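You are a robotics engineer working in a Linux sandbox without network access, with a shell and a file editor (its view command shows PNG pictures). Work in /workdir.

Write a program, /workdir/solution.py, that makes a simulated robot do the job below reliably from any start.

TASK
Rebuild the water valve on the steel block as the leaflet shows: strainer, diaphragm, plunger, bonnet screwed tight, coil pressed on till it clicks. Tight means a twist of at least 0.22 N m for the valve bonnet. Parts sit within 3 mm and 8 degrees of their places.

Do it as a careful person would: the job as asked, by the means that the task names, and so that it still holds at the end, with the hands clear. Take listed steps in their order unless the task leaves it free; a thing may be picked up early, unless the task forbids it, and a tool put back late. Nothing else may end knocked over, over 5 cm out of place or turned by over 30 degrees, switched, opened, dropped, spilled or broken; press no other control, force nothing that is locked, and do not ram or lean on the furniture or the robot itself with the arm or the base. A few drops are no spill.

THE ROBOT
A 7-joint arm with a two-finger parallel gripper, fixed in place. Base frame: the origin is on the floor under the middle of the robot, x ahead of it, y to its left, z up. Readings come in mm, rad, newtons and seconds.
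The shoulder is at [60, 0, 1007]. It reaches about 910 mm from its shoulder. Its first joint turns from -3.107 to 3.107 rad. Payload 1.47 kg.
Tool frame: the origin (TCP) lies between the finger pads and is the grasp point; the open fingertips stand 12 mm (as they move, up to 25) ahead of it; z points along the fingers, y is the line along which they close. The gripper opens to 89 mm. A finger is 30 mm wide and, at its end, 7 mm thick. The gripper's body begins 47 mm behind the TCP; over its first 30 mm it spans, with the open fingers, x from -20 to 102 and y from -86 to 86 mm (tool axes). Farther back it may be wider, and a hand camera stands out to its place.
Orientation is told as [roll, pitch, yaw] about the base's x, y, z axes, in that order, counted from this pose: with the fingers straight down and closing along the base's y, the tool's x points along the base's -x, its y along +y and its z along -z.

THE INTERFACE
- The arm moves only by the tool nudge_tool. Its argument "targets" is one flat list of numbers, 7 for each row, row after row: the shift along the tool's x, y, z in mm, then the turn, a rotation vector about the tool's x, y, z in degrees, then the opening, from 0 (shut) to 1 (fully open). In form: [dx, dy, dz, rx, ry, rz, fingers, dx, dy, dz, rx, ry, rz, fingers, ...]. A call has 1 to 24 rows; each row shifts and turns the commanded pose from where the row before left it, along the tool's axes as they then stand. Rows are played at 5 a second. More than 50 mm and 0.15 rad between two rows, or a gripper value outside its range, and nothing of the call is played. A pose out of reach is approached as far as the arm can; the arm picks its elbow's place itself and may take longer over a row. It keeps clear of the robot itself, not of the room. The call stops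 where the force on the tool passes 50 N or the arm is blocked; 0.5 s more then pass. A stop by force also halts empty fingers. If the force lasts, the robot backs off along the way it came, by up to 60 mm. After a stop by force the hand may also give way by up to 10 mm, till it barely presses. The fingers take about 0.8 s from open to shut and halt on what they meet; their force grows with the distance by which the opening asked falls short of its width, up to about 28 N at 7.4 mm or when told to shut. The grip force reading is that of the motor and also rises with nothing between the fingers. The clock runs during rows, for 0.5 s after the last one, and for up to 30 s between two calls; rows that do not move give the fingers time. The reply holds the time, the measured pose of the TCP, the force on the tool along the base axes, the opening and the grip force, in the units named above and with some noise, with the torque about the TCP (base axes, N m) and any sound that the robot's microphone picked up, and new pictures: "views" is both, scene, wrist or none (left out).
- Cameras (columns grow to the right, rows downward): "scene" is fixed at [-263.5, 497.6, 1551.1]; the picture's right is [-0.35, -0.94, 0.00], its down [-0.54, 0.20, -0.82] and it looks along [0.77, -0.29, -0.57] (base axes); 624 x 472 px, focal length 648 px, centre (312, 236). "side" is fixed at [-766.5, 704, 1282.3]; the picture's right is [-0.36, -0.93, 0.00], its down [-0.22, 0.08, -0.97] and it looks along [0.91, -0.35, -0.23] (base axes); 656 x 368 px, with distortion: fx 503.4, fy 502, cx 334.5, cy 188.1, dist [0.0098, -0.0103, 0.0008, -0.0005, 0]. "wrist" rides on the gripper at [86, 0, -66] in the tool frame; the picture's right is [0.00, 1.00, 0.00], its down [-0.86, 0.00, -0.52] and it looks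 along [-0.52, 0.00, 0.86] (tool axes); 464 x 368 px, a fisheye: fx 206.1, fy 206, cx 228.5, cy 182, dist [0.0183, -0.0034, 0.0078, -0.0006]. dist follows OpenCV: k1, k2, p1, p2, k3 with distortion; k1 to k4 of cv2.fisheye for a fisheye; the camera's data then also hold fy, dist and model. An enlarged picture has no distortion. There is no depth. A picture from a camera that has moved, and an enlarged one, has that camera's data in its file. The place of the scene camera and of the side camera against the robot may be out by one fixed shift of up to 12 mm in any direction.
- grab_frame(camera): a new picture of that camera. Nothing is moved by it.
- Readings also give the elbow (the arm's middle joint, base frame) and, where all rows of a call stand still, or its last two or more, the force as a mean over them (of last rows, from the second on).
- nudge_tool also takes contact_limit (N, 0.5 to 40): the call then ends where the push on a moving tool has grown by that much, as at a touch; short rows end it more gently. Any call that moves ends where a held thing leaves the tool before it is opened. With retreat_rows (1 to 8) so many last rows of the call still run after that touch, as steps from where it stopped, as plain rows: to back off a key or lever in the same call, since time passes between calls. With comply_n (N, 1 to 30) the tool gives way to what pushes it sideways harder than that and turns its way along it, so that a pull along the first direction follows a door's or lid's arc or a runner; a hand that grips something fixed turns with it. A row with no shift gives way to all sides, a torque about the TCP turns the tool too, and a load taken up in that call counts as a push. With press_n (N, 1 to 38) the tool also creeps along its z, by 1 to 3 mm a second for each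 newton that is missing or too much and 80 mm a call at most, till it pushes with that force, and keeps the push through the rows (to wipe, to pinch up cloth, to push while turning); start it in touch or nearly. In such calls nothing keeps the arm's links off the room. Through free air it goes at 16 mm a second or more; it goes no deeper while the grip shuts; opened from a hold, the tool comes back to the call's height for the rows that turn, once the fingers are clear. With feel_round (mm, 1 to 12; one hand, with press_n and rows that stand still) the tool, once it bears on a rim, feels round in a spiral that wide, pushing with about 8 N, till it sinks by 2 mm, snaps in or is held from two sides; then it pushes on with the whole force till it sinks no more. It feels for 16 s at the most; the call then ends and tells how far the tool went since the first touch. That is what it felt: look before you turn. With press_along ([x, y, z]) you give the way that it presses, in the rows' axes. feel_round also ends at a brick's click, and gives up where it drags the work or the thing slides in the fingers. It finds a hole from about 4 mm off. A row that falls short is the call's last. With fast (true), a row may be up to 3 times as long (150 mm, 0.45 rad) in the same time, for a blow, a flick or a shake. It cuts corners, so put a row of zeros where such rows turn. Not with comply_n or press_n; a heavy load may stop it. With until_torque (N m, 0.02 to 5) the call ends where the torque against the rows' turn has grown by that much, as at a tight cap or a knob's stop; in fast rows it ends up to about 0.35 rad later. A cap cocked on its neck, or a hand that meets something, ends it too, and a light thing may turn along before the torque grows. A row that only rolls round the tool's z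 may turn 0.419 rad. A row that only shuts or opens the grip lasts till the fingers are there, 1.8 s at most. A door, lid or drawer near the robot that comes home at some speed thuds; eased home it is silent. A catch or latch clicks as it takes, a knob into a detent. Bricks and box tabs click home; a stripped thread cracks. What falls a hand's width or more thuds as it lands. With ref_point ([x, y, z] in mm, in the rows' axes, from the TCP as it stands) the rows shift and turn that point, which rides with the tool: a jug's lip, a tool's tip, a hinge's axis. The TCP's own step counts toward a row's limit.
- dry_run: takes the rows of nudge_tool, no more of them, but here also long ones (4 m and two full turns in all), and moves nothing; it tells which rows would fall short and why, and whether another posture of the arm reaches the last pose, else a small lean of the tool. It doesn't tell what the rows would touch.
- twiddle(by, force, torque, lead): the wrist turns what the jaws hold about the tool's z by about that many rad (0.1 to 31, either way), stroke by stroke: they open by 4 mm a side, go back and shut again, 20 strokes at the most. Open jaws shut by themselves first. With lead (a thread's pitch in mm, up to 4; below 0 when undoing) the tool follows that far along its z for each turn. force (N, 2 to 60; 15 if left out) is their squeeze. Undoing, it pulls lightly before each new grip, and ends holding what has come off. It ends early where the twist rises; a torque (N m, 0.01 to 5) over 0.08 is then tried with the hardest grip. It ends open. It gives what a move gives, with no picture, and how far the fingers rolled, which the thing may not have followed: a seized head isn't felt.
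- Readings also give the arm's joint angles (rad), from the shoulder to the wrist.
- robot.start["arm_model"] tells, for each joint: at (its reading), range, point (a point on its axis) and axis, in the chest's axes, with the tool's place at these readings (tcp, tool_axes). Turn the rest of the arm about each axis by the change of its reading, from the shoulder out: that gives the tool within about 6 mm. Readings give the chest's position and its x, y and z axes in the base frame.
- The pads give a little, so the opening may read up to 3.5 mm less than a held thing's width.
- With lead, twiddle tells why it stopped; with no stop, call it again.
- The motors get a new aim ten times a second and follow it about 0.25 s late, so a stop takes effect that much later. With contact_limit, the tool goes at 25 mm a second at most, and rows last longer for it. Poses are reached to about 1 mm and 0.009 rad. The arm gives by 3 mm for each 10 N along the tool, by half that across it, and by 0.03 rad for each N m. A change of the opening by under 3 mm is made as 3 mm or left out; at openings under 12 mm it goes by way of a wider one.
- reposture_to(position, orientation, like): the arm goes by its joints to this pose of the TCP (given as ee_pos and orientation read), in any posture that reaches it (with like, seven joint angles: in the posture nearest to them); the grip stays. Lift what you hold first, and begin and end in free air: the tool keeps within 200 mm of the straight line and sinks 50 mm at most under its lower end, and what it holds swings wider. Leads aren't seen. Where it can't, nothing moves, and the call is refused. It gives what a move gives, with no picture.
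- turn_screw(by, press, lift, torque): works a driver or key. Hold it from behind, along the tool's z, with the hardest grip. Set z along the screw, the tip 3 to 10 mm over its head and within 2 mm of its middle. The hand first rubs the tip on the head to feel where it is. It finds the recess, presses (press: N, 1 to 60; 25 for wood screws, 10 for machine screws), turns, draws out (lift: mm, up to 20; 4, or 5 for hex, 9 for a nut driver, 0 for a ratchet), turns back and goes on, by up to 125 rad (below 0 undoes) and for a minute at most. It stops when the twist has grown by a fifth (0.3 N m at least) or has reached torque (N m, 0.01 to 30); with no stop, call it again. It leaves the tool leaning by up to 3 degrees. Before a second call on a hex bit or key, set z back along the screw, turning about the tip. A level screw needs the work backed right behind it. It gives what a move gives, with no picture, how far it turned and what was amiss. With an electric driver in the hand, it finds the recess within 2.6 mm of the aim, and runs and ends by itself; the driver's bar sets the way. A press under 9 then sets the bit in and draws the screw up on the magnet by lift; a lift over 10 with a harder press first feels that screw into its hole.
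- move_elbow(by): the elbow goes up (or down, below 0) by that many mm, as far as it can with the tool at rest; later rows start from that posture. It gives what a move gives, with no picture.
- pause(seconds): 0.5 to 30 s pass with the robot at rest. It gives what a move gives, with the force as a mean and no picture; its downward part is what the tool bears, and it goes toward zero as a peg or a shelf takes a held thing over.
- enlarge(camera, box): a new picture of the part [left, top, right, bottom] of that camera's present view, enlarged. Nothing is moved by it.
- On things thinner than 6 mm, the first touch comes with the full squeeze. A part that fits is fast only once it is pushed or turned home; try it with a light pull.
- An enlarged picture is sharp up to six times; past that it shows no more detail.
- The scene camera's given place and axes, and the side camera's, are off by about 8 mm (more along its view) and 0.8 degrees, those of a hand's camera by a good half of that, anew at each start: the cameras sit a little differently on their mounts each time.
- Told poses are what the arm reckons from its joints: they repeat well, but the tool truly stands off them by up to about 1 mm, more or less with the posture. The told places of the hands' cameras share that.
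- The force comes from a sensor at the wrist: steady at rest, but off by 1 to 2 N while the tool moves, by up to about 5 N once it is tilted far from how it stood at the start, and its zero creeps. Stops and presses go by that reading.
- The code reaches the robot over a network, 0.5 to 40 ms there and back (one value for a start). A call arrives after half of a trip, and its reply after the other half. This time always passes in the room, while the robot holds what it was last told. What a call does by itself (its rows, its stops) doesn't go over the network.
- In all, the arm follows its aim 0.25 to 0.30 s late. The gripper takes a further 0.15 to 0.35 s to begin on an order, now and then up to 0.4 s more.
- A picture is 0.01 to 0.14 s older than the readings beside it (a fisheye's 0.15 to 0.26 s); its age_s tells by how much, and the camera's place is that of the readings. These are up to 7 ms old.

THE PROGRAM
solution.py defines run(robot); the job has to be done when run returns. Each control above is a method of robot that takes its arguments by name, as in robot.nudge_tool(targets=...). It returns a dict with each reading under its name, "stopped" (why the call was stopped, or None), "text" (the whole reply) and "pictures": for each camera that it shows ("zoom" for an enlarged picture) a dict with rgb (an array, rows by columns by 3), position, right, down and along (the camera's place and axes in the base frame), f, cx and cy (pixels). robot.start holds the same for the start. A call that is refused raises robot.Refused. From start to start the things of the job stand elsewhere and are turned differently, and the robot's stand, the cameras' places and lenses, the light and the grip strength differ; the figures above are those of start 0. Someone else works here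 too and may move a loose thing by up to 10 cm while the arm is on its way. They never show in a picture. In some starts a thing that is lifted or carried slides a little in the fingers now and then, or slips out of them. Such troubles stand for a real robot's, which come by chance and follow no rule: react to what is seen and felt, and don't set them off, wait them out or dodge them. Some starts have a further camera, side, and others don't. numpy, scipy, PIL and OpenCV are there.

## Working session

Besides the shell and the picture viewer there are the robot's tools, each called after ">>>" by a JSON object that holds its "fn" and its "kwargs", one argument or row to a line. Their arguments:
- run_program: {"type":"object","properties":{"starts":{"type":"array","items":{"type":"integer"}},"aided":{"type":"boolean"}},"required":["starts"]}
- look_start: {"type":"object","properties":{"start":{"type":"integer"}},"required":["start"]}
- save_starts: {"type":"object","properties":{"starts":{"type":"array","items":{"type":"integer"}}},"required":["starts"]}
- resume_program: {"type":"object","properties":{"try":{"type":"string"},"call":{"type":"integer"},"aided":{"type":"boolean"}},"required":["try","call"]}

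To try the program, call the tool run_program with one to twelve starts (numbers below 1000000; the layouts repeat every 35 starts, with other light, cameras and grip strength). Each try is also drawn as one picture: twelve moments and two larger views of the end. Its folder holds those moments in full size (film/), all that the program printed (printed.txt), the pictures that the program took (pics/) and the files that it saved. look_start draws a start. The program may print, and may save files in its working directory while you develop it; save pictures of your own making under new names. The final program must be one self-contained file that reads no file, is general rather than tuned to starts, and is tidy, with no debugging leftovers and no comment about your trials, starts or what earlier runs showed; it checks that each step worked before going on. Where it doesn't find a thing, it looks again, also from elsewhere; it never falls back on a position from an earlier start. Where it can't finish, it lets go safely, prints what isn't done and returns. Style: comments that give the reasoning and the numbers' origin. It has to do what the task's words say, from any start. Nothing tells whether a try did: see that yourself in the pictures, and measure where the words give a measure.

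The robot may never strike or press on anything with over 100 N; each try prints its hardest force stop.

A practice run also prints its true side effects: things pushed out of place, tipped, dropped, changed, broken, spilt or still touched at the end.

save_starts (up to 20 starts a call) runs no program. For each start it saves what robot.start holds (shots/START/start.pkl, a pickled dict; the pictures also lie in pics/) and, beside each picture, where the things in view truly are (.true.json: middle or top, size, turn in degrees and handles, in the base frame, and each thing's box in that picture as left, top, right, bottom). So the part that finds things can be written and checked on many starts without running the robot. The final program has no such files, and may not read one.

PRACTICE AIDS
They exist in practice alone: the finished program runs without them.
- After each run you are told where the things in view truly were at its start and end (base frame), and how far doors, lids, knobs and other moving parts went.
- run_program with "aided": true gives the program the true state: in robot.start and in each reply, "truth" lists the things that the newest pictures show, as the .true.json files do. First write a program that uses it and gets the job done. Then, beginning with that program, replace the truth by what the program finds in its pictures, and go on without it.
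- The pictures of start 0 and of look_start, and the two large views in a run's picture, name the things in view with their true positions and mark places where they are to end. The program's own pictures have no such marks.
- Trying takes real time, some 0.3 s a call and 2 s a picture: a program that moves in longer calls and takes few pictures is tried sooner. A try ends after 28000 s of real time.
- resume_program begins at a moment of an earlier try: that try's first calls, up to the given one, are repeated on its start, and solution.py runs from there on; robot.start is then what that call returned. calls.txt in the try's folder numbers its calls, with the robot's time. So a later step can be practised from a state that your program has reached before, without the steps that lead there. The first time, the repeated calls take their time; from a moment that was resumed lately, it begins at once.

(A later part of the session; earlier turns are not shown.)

View /workdir/v/a.png

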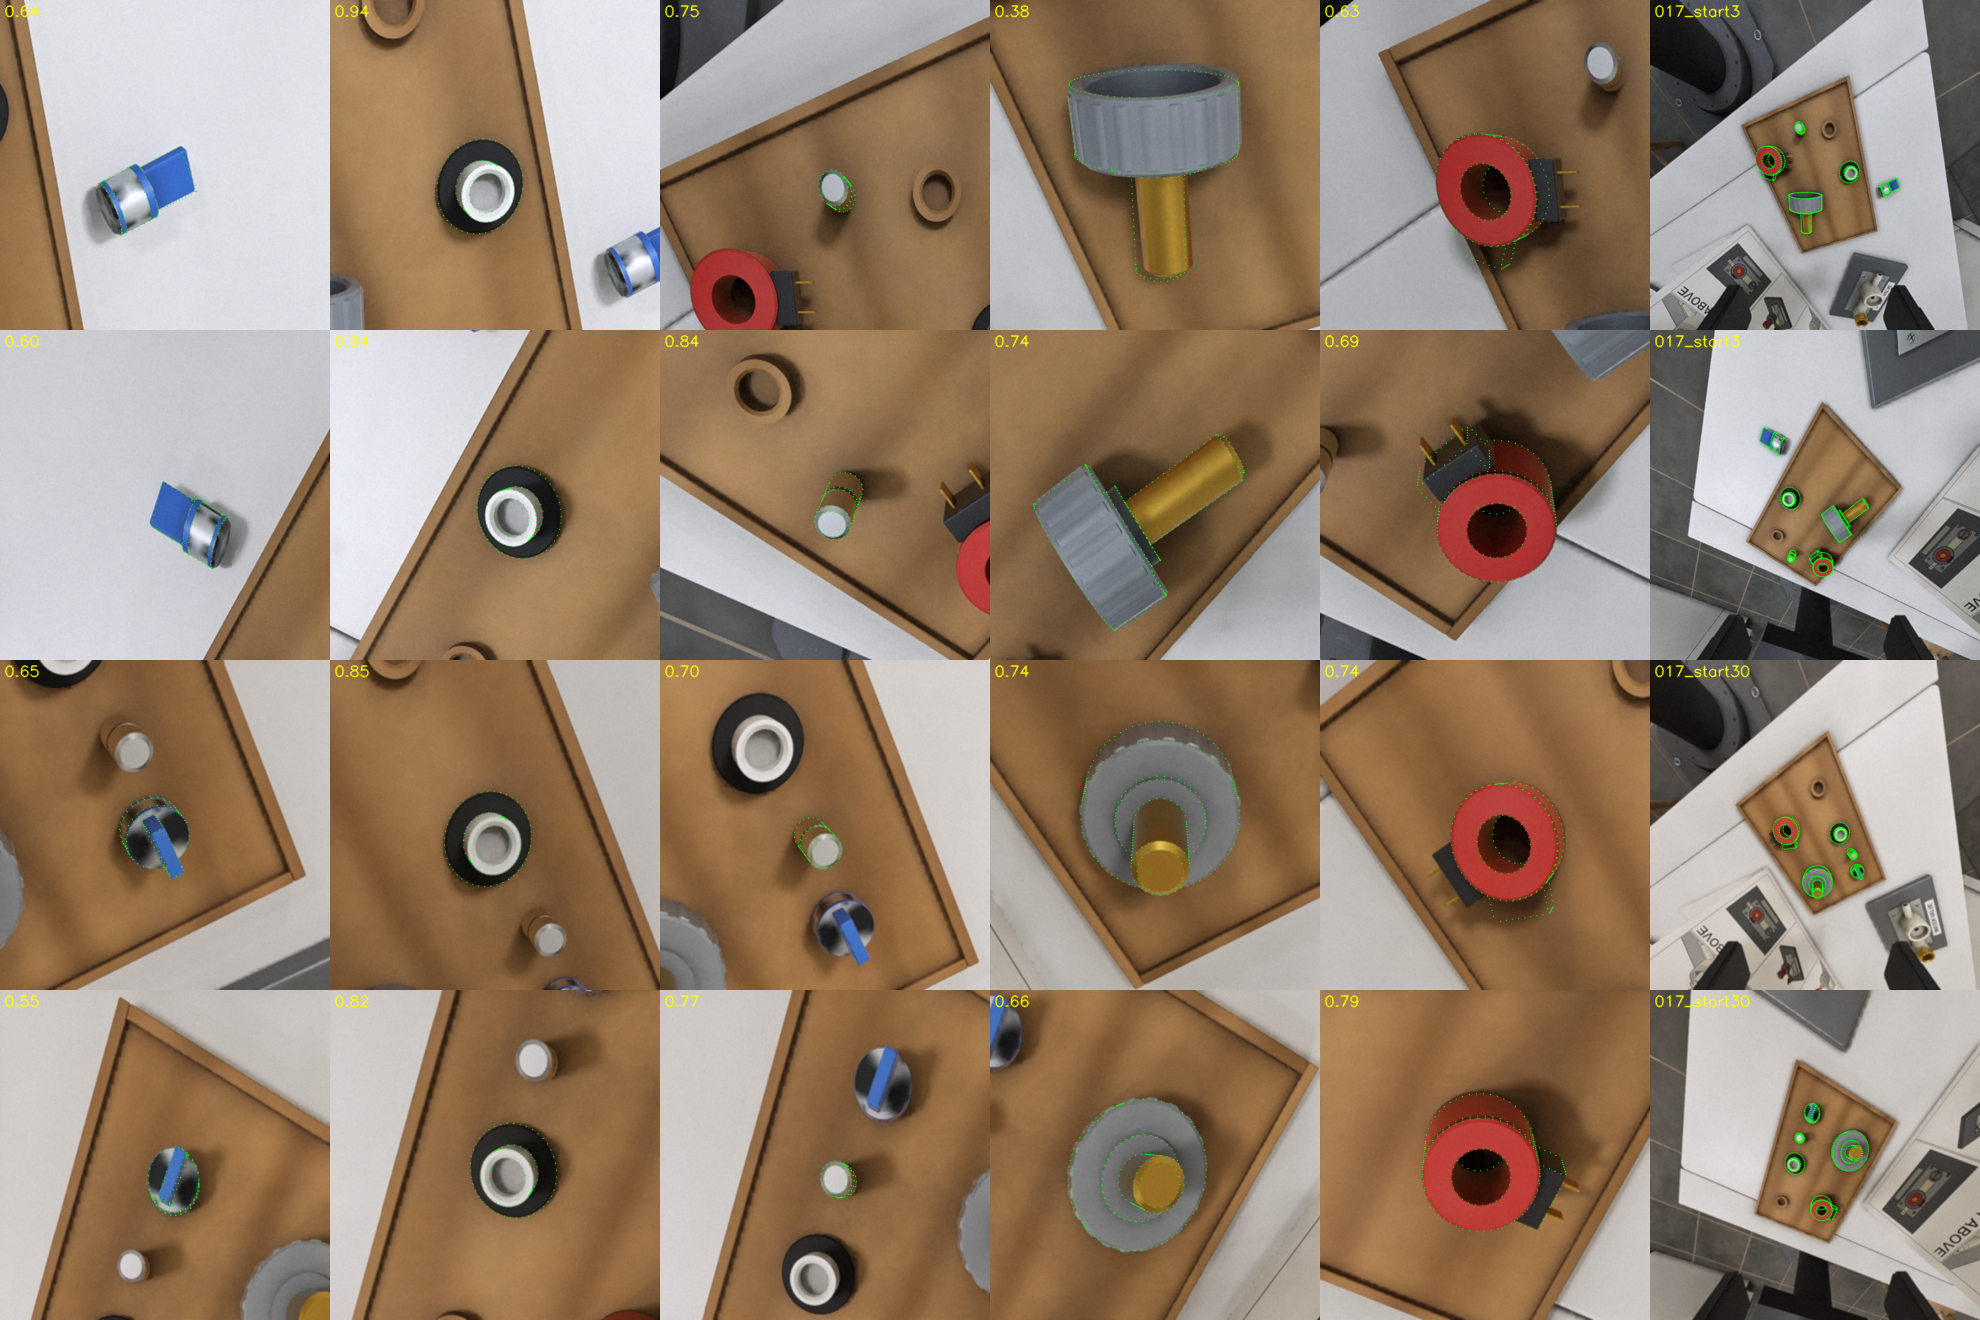

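```bash
cd /workdir; ls src dev runs; wc -l src/*; cat src/1_geometry.py src/2_models.py
```

```text
dev:
base.py
body.json
exp1.py
lay.py
lib.py
m1.py
m2.py
m3.py
m4.py
m5.py
meas.py
mont.py
t1.py
t2.py
tail.py

runs:
003_start1
004_start0
005_start19
005_start3
006_start19
007_start19
008_start19
009_start19
010_start19
011_start19
012_start19
013_start19
014_start19
015_start19
016_start19
017_start3
017_start30

src:
1_geometry.py
2_models.py
3_vision.py
4_arm.py
5_bench.py
  212 src/1_geometry.py
  123 src/2_models.py
  269 src/3_vision.py
  136 src/4_arm.py
  243 src/5_bench.py
  983 total
"""Rebuilds the water valve: strainer, diaphragm, plunger, bonnet and coil.

Every thing is a small model made of tubes and boxes. It is found by searching
pictures for the model's edges and measured by fitting those edges. The same
models keep the hand and the arm clear of everything that is not being handled.

Lengths are in mm, angles in rad, forces in N. A pose is a 4 x 4 matrix, in the
base frame unless its name says otherwise.
"""
import itertools

import cv2
import numpy as np
from numpy.linalg import inv, norm
from scipy.spatial import cKDTree
from scipy.spatial.transform import Rotation

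DEG = np.pi / 180
UP = np.array([0.0, 0.0, 1.0])
FINGERS_DOWN = np.diag([-1.0, 1.0, -1.0])  # the tool's axes at orientation zero


class GiveUp(Exception):
    """The job cannot be finished; the message says why."""


class Upset(Exception):
    """A step went wrong in a way that a fresh look and another go may mend."""


# ---------------------------------------------------------------- poses

def turn(x=0.0, y=0.0, z=0.0):
    """The pose that turns by the rotation vector (x, y, z)."""
    pose = np.eye(4)
    pose[:3, :3] = cv2.Rodrigues(np.array([x, y, z], float))[0]
    return pose


def shift(x=0.0, y=0.0, z=0.0):
    pose = np.eye(4)
    pose[:3, 3] = x, y, z
    return pose


def pose_of(position, axes=np.eye(3)):
    pose = shift(*position)
    pose[:3, :3] = axes
    return pose


def nudged(six):
    """The pose made of a shift (first three) and a rotation vector (last three)."""
    return shift(*six[:3]) @ turn(*six[3:])


def rotvec(pose):
    return Rotation.from_matrix(pose[:3, :3]).as_rotvec()


def carry(pose, points):
    return points @ pose[:3, :3].T + pose[:3, 3]


def unit(vectors):
    return vectors / np.maximum(norm(vectors, axis=-1, keepdims=True), 1e-9)


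def wrap(angle, period=2 * np.pi):
    return (angle + period / 2) % period - period / 2


def heading(vector):
    return np.arctan2(vector[1], vector[0])


def tilt_of(pose):
    """How far the pose's z axis stands from upright."""
    return np.arccos(np.clip(pose[2, 2], -1, 1))


def circle(count):
    return np.arange(count) * 2 * np.pi / count


def grid(reach, step):
    """Level offsets on a square grid that covers +-reach."""
    ticks = np.arange(-reach + step / 2, reach, step)
    return np.array([(x, y, 0.0) for x in ticks for y in ticks])


# ---------------------------------------------------------------- solids

SKIN = 0.25  # a line of sight that grazes a solid by less than this still passes


def slab_span(start, way, low, high):
    """The stretch of start + t * way that lies between low and high."""
    way = np.where(np.abs(way) < 1e-9, 1e-9, way)
    a, b = (low - start) / way, (high - start) / way
    return np.minimum(a, b), np.maximum(a, b)


class Box:
    def __init__(self, xs, ys, zs):
        self.low, self.high = np.sort(np.array([xs, ys, zs], float), axis=1).T

    def hides(self, points, ways):
        first, last = slab_span(points, ways, self.low + SKIN, self.high - SKIN)
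        return np.maximum(first.max(1), 0) < np.minimum(last.min(1), 1)

    def distance(self, points):
        out = np.maximum(self.low - points, points - self.high)
        return norm(np.maximum(out, 0), axis=-1) + np.minimum(out.max(-1), 0)

    def surface(self, step):
        ticks = [np.linspace(a, b, int((b - a) / step) + 2) for a, b in zip(self.low, self.high)]
        points = np.stack(np.meshgrid(*ticks), -1).reshape(-1, 3)
        return points[self.distance(points) > -1e-6]


class Tube:
    """An upright cylinder about (x, 0), hollow if it has a bore."""

    def __init__(self, radius, zs, bore=0.0, x=0.0):
        self.radius, self.zs, self.bore, self.axis = radius, zs, bore, np.array([x, 0.0])

    def span_within(self, radius, points, ways):
        off, ways = points[:, :2] - self.axis, ways[:, :2]
        square = (ways ** 2).sum(1) + 1e-9
        nearest = -(off * ways).sum(1) / square
        half = np.sqrt(np.maximum(nearest ** 2 - ((off ** 2).sum(1) - radius ** 2) / square, 0))
        return nearest - half, nearest + half

    def hides(self, points, ways):
        first, last = slab_span(points[:, 2], ways[:, 2], self.zs[0] + SKIN, self.zs[1] - SKIN)
        enters, leaves = self.span_within(self.radius - SKIN, points, ways)
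        first, last = np.maximum(np.maximum(first, enters), 0), np.minimum(np.minimum(last, leaves), 1)
        if not self.bore:
            return first < last
        enters, leaves = self.span_within(self.bore + SKIN, points, ways)
        return (first < last) & ((first < enters) | (last > leaves))

    def distance(self, points):
        aside = norm(points[..., :2] - self.axis, axis=-1) - self.radius
        along = np.maximum(self.zs[0] - points[..., 2], points[..., 2] - self.zs[1])
        return np.hypot(np.maximum(aside, 0), np.maximum(along, 0)) + np.minimum(np.maximum(aside, along), 0)

    def surface(self, step):
        heights = np.linspace(*self.zs, int((self.zs[1] - self.zs[0]) / step) + 2)
        return np.vstack([ring(self.radius, z, self.axis[0], step)[:, :3] for z in heights])


# An edge is a table of samples: three columns for a point, three for the edge's direction there.

def ring(radius, z, x=0.0, step=2.0):
    angles = circle(max(16, int(2 * np.pi * radius / step)))
    cos, sin = np.cos(angles), np.sin(angles)
    return np.c_[x + radius * cos, radius * sin, z + 0 * cos, -sin, cos, 0 * cos]


def line(a, b, step=2.0):
    a, b = np.array(a, float), np.array(b, float)
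    count = max(2, int(norm(b - a) / step))
    along = (np.arange(count) + 1.0) / (count + 1)  # corners are left out: they have no direction
    return np.c_[a + along[:, None] * (b - a), np.tile(unit(b - a), (count, 1))]


def rectangle(xs, ys, z, step=2.0):
    corners = [(xs[0], ys[0], z), (xs[1], ys[0], z), (xs[1], ys[1], z), (xs[0], ys[1], z)]
    return np.vstack([line(corners[i - 1], corners[i], step) for i in range(4)])


def box_edges(xs, ys, zs):
    posts = [line((x, y, zs[0]), (x, y, zs[1])) for x in xs for y in ys]
    return np.vstack(posts + [rectangle(xs, ys, z) for z in zs])


class Thing:
    """Solids and their visible edges, in the thing's own frame, and where it is (None: not known)."""

    def __init__(self, name, solids, edges=(), walls=(), pose=None):
        self.name, self.solids, self.walls, self.pose = name, solids, walls, pose
        self.edges = np.vstack([np.zeros((0, 6)), *edges])

    def hides(self, points, eye, pose=None):
        back = inv(self.pose if pose is None else pose)
        points = carry(back, points)
        ways = carry(back, eye) - points
        return np.any([solid.hides(points, ways) for solid in self.solids], axis=0)

    def distance(self, points):
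        points = carry(inv(self.pose), points)
        return np.min([solid.distance(points) for solid in self.solids], axis=0)

    def outline(self, pose, eye, others=()):
        """The edge samples that show from eye, with the two sides of each round wall."""
        own_eye = carry(inv(pose), eye)
        edges = [self.edges]
        for radius, low, high in self.walls:
            spread = np.arccos(min(1.0, radius / max(norm(own_eye[:2]), 1e-6)))
            for angle in heading(own_eye) + spread, heading(own_eye) - spread:
                x, y = radius * np.cos(angle), radius * np.sin(angle)
                edges.append(line((x, y, low), (x, y, high)))
        edges = np.vstack(edges)
        points = carry(pose, edges[:, :3])
        hidden = self.hides(points, eye, pose)
        for other in others:
            hidden |= other.hides(points, eye)
        return edges[~hidden]


# ---------------------------------------------------------------- the things
# Sizes are the parts' own, measured in close pictures to about 0.2 mm.

INLET_X, CHAMBER_X = -42.0, 20.0
BOARD_SIZE, BOARD_FLOOR, BOARD_RIM = (200.0, 140.0), 8.0, 14.0


def valve_body():
    """Origin under the middle of the steel block, x towards the outlet, the label at -y."""
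    solids = [Box((-85, 85), (-55, 55), (0, 13)), Box((-56, 56), (-28, 28), (13, 15.7)),
              Box((INLET_X, CHAMBER_X), (-10, 10), (15, 36)), Box((CHAMBER_X, 66), (-6, 6), (24, 36)),
              Tube(18, (15, 44), x=CHAMBER_X), Tube(18, (44, 53), 14.3, CHAMBER_X),
              Tube(13, (15, 42), x=INLET_X), Tube(13, (42, 55), 9.5, INLET_X)]
    edges = [rectangle((-85, 85), (-55, 55), 12.8, 6), rectangle((-42, 42), (-48, -34), 14.2, 4),
             rectangle((-55.9, 55.9), (-27.9, 27.9), 15.7, 5),
             ring(18, 53.2, CHAMBER_X), ring(14.3, 52.7, CHAMBER_X), ring(3.9, 44, CHAMBER_X),
             ring(13, 56, INLET_X), ring(9.5, 54.75, INLET_X), ring(5.9, 42.1, INLET_X)]
    return Thing("valve body", solids, edges)


def parts_board():
    xs, ys = [(-side / 2, side / 2) for side in BOARD_SIZE]
    rims = [Box((x, x - 4 * np.sign(x)), ys, (0, BOARD_RIM)) for x in xs]
    rims += [Box(xs, (y, y - 4 * np.sign(y)), (0, BOARD_RIM)) for y in ys]
    return Thing("board", [Box(xs, ys, (0, BOARD_FLOOR))] + rims)


class Part(Thing):
    """A valve part. Its origin is the middle of its base and z is its axis.

    seat     its origin in the body's frame when it is home
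    mouth    the height in that frame at which its base can first meet the valve
    repeat   the turn about z after which it looks the same (0: round)
    grip     upright: (width held, fingertips' height over the base, place on the pads along tool x)
    across   on its side: (width held, height along the axis of the pads' lowest corner)
    tips     how far its axis may be tipped when it lies loose, besides upright
    """

    def __init__(self, name, solids, edges, walls, seat, mouth, repeat, grip, across, tips, colour=None):
        super().__init__(name, solids, edges, walls)
        self.seat, self.mouth, self.repeat, self.colour = shift(*seat), mouth, repeat, colour
        self.grip, self.across, self.tips = grip, across, tips
        self.skin = np.vstack([solid.surface(4.0) for solid in solids])
        self.height = self.skin[:, 2].max()
        self.size = norm(self.skin - self.height / 2 * UP, axis=1).max()

    def middle(self, pose=None):
        return carry(self.pose if pose is None else pose, self.height / 2 * UP)

    def stances(self, tip):
        """The ways to rest on level ground, with the axis tipped by so many degrees, about the origin."""
        lying = 0 < tip < 180
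        spins = np.arange(0, self.repeat or 1e-3, (60 if lying else 20) * DEG)
        poses = [turn(z=yaw) @ turn(y=tip * DEG) @ turn(z=spin) for yaw in circle(24 if lying else 1) for spin in spins]
        return [shift(*-self.middle(pose)[:2], -carry(pose, self.skin)[:, 2].min()) @ pose for pose in poses]


def valve_parts():
    """In the leaflet's order. Tab along the body, terminal away from the label: both are yaw 0."""
    tab = (-7.4, 7.4), (-1.95, 1.95), (12.9, 26.4)
    terminal = (-8.9, 8.9), (13, 21.9), (8.1, 23.8)
    strainer = Part(
        "strainer", [Tube(9.1, (0, 12.9)), Box(*tab)],
        [ring(9.1, z) for z in (1.15, 2.8, 10.7, 12.9)] + [box_edges(*tab)], [(9.1, 1, 12.9)],
        seat=(INLET_X, 0, 42), mouth=56, repeat=np.pi, grip=(3.9, 16.5, 5), across=(18.2, 30), tips=(90,),
        colour="blue")
    diaphragm = Part(
        "diaphragm", [Tube(14, (0, 3.2)), Tube(8, (3, 12.5)), Tube(8, (12.5, 19.5), 5.6)],
        [ring(14, 3), ring(8, 4.1), ring(8, 20.1), ring(5.55, 18.9)], [(8, 4.1, 20)],
        seat=(CHAMBER_X, 0, 44), mouth=54, repeat=0, grip=(16, 12.5, 4), across=(16, 36), tips=(110, 180),
        colour="black")
    plunger = Part(
        "plunger", [Tube(5, (0, 26.8)), Tube(3.8, (26, 28))],
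        [ring(5, z, step=1.5) for z in (0.8, 12.8, 14.4, 26.8)] + [ring(3.8, 28, step=1.5)], [(5, 1, 26.8)],
        seat=(CHAMBER_X, 0, 57), mouth=64, repeat=0, grip=(10, 13, 5), across=(10, 38), tips=(90,))
    bonnet = Part(
        "bonnet", [Tube(22.7, (0, 19), 19), Tube(22.7, (12, 19)), Tube(13, (19, 23)), Tube(7.5, (23, 54.5)),
                   Tube(5.9, (54, 56))],
        [ring(23, 0.3), ring(23, 19.1), ring(13, 23.1), ring(13, 20.1), ring(7.5, 23.1), ring(7.5, 54.5),
         ring(5.9, 56)], [(23, 0.5, 19), (7.5, 23, 54.5)],
        seat=(CHAMBER_X, 0, 51), mouth=86, repeat=0, grip=(46, 8, 0), across=(15, 56), tips=(90, 113))
    coil = Part(
        "coil", [Tube(16, (0, 27.2), 8), Box(*terminal)],
        [ring(16, z) for z in (2.85, 25.15, 27.15)] + [ring(8, 28), ring(8, 0), box_edges(*terminal)],
        [(16, 1, 27)],
        seat=(CHAMBER_X, 0, 67.8), mouth=100, repeat=2 * np.pi, grip=(32, 9, 0), across=(32, 34), tips=(90, 180),
        colour="red")
    return [strainer, diaphragm, plunger, bonnet, coil]


FULL_OPENING = 88.7
PAD_HALF = 15.0
CAMERA_AT = np.array([86.0, 0.0, -66.0])


def fingertip(opening):
    """How far the tips stand ahead of the TCP: 55 mm links carry them, 12 mm open and 25 mm shut."""
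    return np.sqrt(55 ** 2 - (opening / 2 - 8.9) ** 2) - 30


def finger_boxes(opening):
    """Each finger's pad, its backing, and the link that rises outward from it."""
    boxes, tip = [], fingertip(opening)
    for side in -1, 1:
        for half, inner, outer, front, back in ((PAD_HALF, 0, 7, 0, 40), (8, 7, 13.5, 9, 50),
                                                (14, 0, 22, 40, 75), (6, 20, 36, 48, 95), (6, 36, 51, 57, 100)):
            ys = side * (opening / 2 + inner), side * (opening / 2 + outer)
            boxes.append(Box((-half, half), ys, (tip - back, tip - front)))
    return boxes


# The gripper's body and flange, the box on its back, the camera and the camera's strut.
HAND_BOXES = [Box((-26, 26), (-52, 52), (-85, -47)), Box((-38, 38), (-53, 53), (-200, -85)),
              Box((-56, -30), (-17, 17), (-120, -83)), Box((74, 108), (-13, 13), (-99, -66)),
              Box((38, 76), (-7, 7), (-128, -90))]
HAND_SKIN = np.vstack([box.surface(22.0) for box in HAND_BOXES])


def hand_skin(opening):
    return np.vstack([HAND_SKIN] + [box.surface(7.0 if i % 5 < 2 else 14.0)
                                    for i, box in enumerate(finger_boxes(opening))])
```

```bash
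cd /workdir; cat src/3_vision.py
```

```text
# ---------------------------------------------------------------- pictures

EDGE_BINS = 8


class View:
    """A picture with its camera.

    mend is the hand camera's mounting error, shared by all its views and filled in by the
    calibration; fingers are what stood in the way when the picture was taken.
    """

    def __init__(self, picture, mend=np.eye(4), fingers=None):
        self.rgb, self.mend, self.fingers = picture["rgb"], mend, [fingers] if fingers else []
        u, _, vt = np.linalg.svd(np.array([picture["right"], picture["down"], picture["along"]], float).T)
        self.told = pose_of(picture["position"], u @ vt)
        self.focal = np.array([picture["f"], picture.get("fy", picture["f"])])
        self.centre = np.array([picture["cx"], picture["cy"]]) - 0.5  # told from the pixel's corner
        self.fisheye = np.array(picture["dist"]) if picture.get("model") == "fisheye" else None
        self.size = np.array(self.rgb.shape[1::-1])
        smooth = cv2.GaussianBlur(self.rgb.astype(np.float32), (0, 0), 0.8)
        self.slopes = [cv2.Sobel(smooth, -1, dx, 1 - dx, scale=1 / 8) for dx in (1, 0)]
        self.steepness = np.sqrt((self.slopes[0] ** 2 + self.slopes[1] ** 2).sum(2))
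        self.grain = max(float(np.percentile(self.steepness, 35)), 0.6)  # most of a picture is blank

    @property
    def camera(self):
        return self.told @ self.mend

    @property
    def eye(self):
        return self.camera[:3, 3]

    def bend(self, angle):
        return 1 + np.polyval(np.r_[self.fisheye[::-1], 0], angle ** 2)

    def project(self, points, camera=None):
        seen = carry(inv(self.camera if camera is None else camera), points)
        if self.fisheye is None:
            return seen[..., :2] / np.maximum(seen[..., 2:], 1.0) * self.focal + self.centre
        aside = norm(seen[..., :2], axis=-1, keepdims=True) + 1e-9
        angle = np.arctan2(aside, seen[..., 2:])
        return seen[..., :2] / aside * angle * self.bend(angle) * self.focal + self.centre

    def rays(self, pixels):
        flat = (np.asarray(pixels, float) - self.centre) / self.focal
        aside = norm(flat, axis=-1, keepdims=True) + 1e-9
        angle = np.arctan(aside) if self.fisheye is None else aside / self.bend(aside / self.bend(aside))
        return np.concatenate([flat / aside * np.sin(angle), np.cos(angle)], -1) @ self.camera[:3, :3].T

    def on_level(self, pixels, height):
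        rays = self.rays(pixels)
        return self.eye + rays * (height - self.eye[2]) / np.minimum(rays[..., 2:], -0.05)

    def inside(self, pixels, margin=3):
        return ((pixels >= margin) & (pixels < self.size - 1 - margin)).all(-1)

    def scale(self, point):
        """Pixels to the mm around a point."""
        pixels = self.project(np.array([point, point + self.camera[:3, 0]]))
        return norm(pixels[1] - pixels[0])

    def traced(self, thing, pose, others=()):
        """A thing's visible edge points (own frame), their pixels, and the edges' normals there."""
        edges = thing.outline(pose, self.eye, [*others, *self.fingers])
        pixels = self.project(carry(pose, edges[:, :3]))
        along = unit(self.project(carry(pose, edges[:, :3] + 0.1 * edges[:, 3:])) - pixels)
        return edges[:, :3], pixels, along[:, ::-1] * (1, -1)

    def slope(self, pixels, ways):
        """The colour's steepness at rows of pixels, each row along its own way."""
        pixels = pixels.astype(np.float32)
        gx, gy = [cv2.remap(s, pixels, None, cv2.INTER_CUBIC) for s in self.slopes]
        return norm(gx * ways[:, None, :1] + gy * ways[:, None, 1:], axis=2)

    def edge_maps(self, slack):
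        """For each of EDGE_BINS directions: how well an edge of it shows within slack pixels, 0 to 1.

        Part of the mean over all directions is taken off, or clutter would match everything.
        """
        strength = np.minimum(self.steepness / (8 * self.grain), 1) * (self.steepness > 2.5 * self.grain)
        kernel = cv2.getStructuringElement(cv2.MORPH_ELLIPSE, (2 * int(slack) + 1,) * 2)
        maps = []
        for angle in circle(EDGE_BINS) / 2:
            share = norm(self.slopes[0] * np.cos(angle) + self.slopes[1] * np.sin(angle), axis=2)
            share /= self.steepness + 1e-6
            maps.append(cv2.dilate((strength * share ** 8).astype(np.float32), kernel))
        maps = np.array([cv2.GaussianBlur(m, (0, 0), 0.3 + slack / 3) for m in maps])
        return maps - 0.5 * maps.mean(0)

    def colour(self, name):
        """Where the picture has this colour, once its bright greys (the table) are made white."""
        rgb = cv2.GaussianBlur(self.rgb.astype(np.float32), (0, 0), 0.7) + 4
        light = rgb.mean(2)
        greys = (np.ptp(rgb, axis=2) < 0.3 * light) & (light > 30)
        bright = greys & (light >= np.percentile(light[greys], 70)) if greys.any() else light > 0
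        r, g, b = np.moveaxis(rgb / np.median(rgb[bright], axis=0), 2, 0)
        return {"wood": (b < 0.68 * r) & (g > 0.5 * r) & (g < 0.88 * r) & (b < 0.9 * g) & (r > 0.2),
                "red": (g < 0.48 * r) & (b < 0.52 * r) & (r > 0.2),
                "blue": (r < 0.55 * b) & (g < 0.85 * b) & (b > 0.25),
                "black": np.maximum(np.maximum(r, g), b) < 0.33,
                "white": np.minimum(np.minimum(r, g), b) > 0.6}[name]


def search(view, thing, stances, cells, reach, step, others=()):
    """Tries a thing at every grid point within reach of each cell, in each stance.

    Returns (score, pose) for the best try of each cell, the best first. What shows of the
    thing is worked out once a cell, as it hardly changes within one.
    """
    if not len(cells):
        return []
    maps = view.edge_maps(max(1.0, 0.6 * step * view.scale(np.mean(cells, axis=0))))
    offsets, found = grid(reach, step), []
    for cell in cells:
        tries = []
        for stance in stances:
            pose = shift(*cell) @ stance
            points, _, normals = view.traced(thing, pose, others)
            if len(points) < 20:
                continue
            some = np.linspace(0, len(points) - 1, min(len(points), 90)).astype(int)
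            bins = np.round(np.arctan2(normals[some, 1], normals[some, 0]) * EDGE_BINS / np.pi).astype(int)
            pixels = view.project(carry(pose, points[some]) + offsets[:, None])
            u, v = np.moveaxis(np.clip(np.round(pixels), 0, view.size - 1).astype(int), 2, 0)
            scores = (maps[bins % EDGE_BINS, v, u] * view.inside(pixels)).mean(1)
            tries.append((scores.max(), shift(*offsets[scores.argmax()]) @ pose))
        found += sorted(tries, key=lambda entry: -entry[0])[:1]
    return sorted(found, key=lambda entry: -entry[0])


class Match:
    """The picture's edges that lie nearest to a thing's, within reach pixels."""

    def __init__(self, view, thing, pose, reach, others=()):
        points, pixels, normals = view.traced(thing, pose, others)
        shown = view.inside(pixels)
        self.view, self.shown = view, int(shown.sum())
        self.points, self.pixels, self.normals = points[shown], pixels[shown], normals[shown]
        if not self.shown:
            return
        steps = np.arange(-np.ceil(reach) - 0.5, np.ceil(reach) + 0.6, 0.5)
        probes = self.pixels[:, None] + self.normals[:, None] * steps[:, None]
        across, along = view.slope(probes, self.normals), view.slope(probes, self.normals[:, ::-1] * (1, -1))
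        here = across[:, 1:-1]
        peaks = (here > across[:, :-2]) & (here >= across[:, 2:])
        peaks &= (here > 2.5 * view.grain) & (here > 1.8 * along[:, 1:-1])
        worth = peaks * np.sqrt(here) * np.exp(-(steps[1:-1] / reach) ** 2)
        rows, best = np.arange(self.shown), worth.argmax(1) + 1
        before, top, after = (across[rows, best + k] for k in (-1, 0, 1))
        offsets = steps[best] + 0.25 * (before - after) / np.minimum(before - 2 * top + after, -1e-6)
        hit = worth.max(1) > 0
        self.pixels = (self.pixels + self.normals * offsets[:, None])[hit]
        self.points, self.normals = self.points[hit], self.normals[hit]

    def misses(self, pose, camera_change=np.eye(4)):
        pixels = self.view.project(carry(pose, self.points), self.view.camera @ camera_change)
        return ((pixels - self.pixels) * self.normals).sum(1)


def adjust(misses, doubt, start, noise):
    """Robust least squares for a few unknowns, each expected within its doubt of zero."""
    values = np.array(start, float)
    for _ in range(4):
        now = misses(values)
        slopes = np.array([misses(values + 1e-3 * d) - now for d in np.diag(doubt)]).T * 1e3
        # Neighbouring edge samples err together, so four of them count as one.
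        weights = 0.25 / (noise ** 2 + now ** 2)
        normal = slopes.T @ (slopes * weights[:, None]) + np.eye(len(values))
        values -= doubt * np.linalg.solve(normal, slopes.T @ (weights * now) + values / doubt)
    return values


def fit(views, thing, guess, doubt, reach, others=(), about=None):
    """Fits a thing's edges, which lie within reach mm of the guess.

    doubt tells how far the guess may be out along and round the axes of the frame `about`
    (the thing's own if left out). Returns the pose and the share of its edges that show there.
    """
    about = guess if about is None else about
    doubt, inner = np.maximum(doubt, 1e-4), inv(about) @ guess
    scales = [view.scale(guess[:3, 3]) for view in views]

    def posed(six):
        return about @ nudged(six) @ inner

    six = np.zeros(6)
    for mm in *np.geomspace(reach, 0.35, 5), 0.35:
        reaches = [max(1.5, mm * scale) for scale in scales]
        matches = [Match(view, thing, posed(six), px, others) for view, px in zip(views, reaches)]
        if sum(len(match.points) for match in matches) < 12:
            return guess, 0.0
        six = adjust(lambda v: np.concatenate([m.misses(posed(v)) for m in matches]), doubt, six,
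                     max(0.5, np.mean(reaches) / 3))
    near = sum((np.abs(m.misses(posed(six))) < max(0.8, 0.2 * scale)).sum() for m, scale in zip(matches, scales))
    return posed(six), near / max(sum(match.shown for match in matches), 30)


def find_board(view, height=None):
    """The board's pose from its wooden outline, or None. Its known size tells its height if that is not given."""
    wood = cv2.morphologyEx(view.colour("wood").astype(np.uint8), cv2.MORPH_OPEN, np.ones((2, 2)))
    wood = cv2.morphologyEx(wood, cv2.MORPH_CLOSE, np.ones((3, 3)))
    best, least = None, 0.15
    for contour in cv2.findContours(wood, cv2.RETR_EXTERNAL, cv2.CHAIN_APPROX_NONE)[0]:
        pixels = contour[:, 0].astype(float)
        if cv2.contourArea(contour) < 600 or not view.inside(pixels, 1).all():
            continue
        level = view.eye[2] - 500 if height is None else height + BOARD_RIM - 3
        outline = view.on_level(pixels, level)[:, :2].astype(np.float32)
        middle, sides, angle = cv2.minAreaRect(outline)
        ratios = np.sort(sides)[::-1] / BOARD_SIZE
        top = np.r_[middle, level]
        if height is None:
            top, ratios = view.eye + (top - view.eye) / ratios.mean(), ratios / ratios.mean()
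        # A wrong shape, ragged corners and a hollow outline all count against a patch.
        area = sides[0] * sides[1]
        fault = np.abs(ratios - 1).max() + 0.6 * (1 - cv2.contourArea(cv2.convexHull(outline)) / area)
        fault += 0.2 * (1 - cv2.contourArea(outline) / area)
        if fault < least:
            yaw = (angle + 90 * (sides[0] < sides[1])) * DEG
            best, least = shift(*top - (BOARD_RIM - 3) * UP) @ turn(z=yaw), fault
    return best


def stereo_points(first, second):
    """Corners that show in two views, placed where their rays meet."""
    a, b = (cv2.cvtColor(view.rgb, cv2.COLOR_RGB2GRAY) for view in (first, second))
    here = cv2.goodFeaturesToTrack(a, 1200, 0.01, 3)
    if here is None:
        return np.zeros((0, 3))
    there = cv2.calcOpticalFlowPyrLK(a, b, here, None, winSize=(11, 11), maxLevel=3)[0]
    back = cv2.calcOpticalFlowPyrLK(b, a, there, None, winSize=(11, 11), maxLevel=3)[0]
    steady = norm(back - here, axis=2)[:, 0] < 0.3
    u, v = first.rays(here[steady, 0]), second.rays(there[steady, 0])
    base, square = second.eye - first.eye, np.cross(u, v)
    depth = (np.cross(base, v) * square).sum(1) / np.maximum((square ** 2).sum(1), 1e-9)
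    points = first.eye + u * depth[:, None]
    meet = norm(second.project(points) - there[steady, 0], axis=1) < 0.7
    free = ~np.any([f.hides(points, view.eye) for view in (first, second) for f in view.fingers], axis=0)
    return points[meet & free & (depth > 80) & (depth < 800)]


def leaning_sheet(points, table, eye):
    """The leaflet as a thick slab behind the plane that most of the raised corners share, or None."""
    random, best = np.random.default_rng(0), np.zeros(len(points), bool)
    for _ in range(300 * (len(points) >= 25)):
        a, b, c = points[random.choice(len(points), 3, replace=False)]
        normal = unit(np.cross(b - a, c - a))
        near = np.abs((points - a) @ normal) < 5
        if 0.15 < abs(normal[2]) < 0.8 and near.sum() > best.sum():
            best = near
    if best.sum() < 25:
        return None
    middle = points[best].mean(0)
    normal = np.linalg.svd(points[best] - middle, full_matrices=False)[2][2]
    normal *= np.sign(normal[2])
    level = unit(np.cross(UP, normal))
    slope = np.cross(normal, level)
    pose = pose_of(middle - slope * (middle[2] - table) / slope[2], np.c_[level, slope, normal])
    along = carry(inv(pose), points[best])[:, 0]
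    along = along[np.abs(along - np.median(along)) < 400]
    # It is an A3 sheet whose print ends within 20 mm of its edges. An end close to the camera was
    # seen whole; at a far end the rest of the 420 mm may be hidden. 130 mm behind it take in its stand.
    ends = np.array([along.min(), along.max()])
    seen = np.abs(ends - carry(inv(pose), eye)[0]) < 150
    ends += np.where(seen & ~seen[::-1], 20, max(20, 400 - np.ptp(ends))) * (-1, 1)
    return Thing("leaflet", [Box(ends, (0, 310), (-130, 3))], pose=pose)
```

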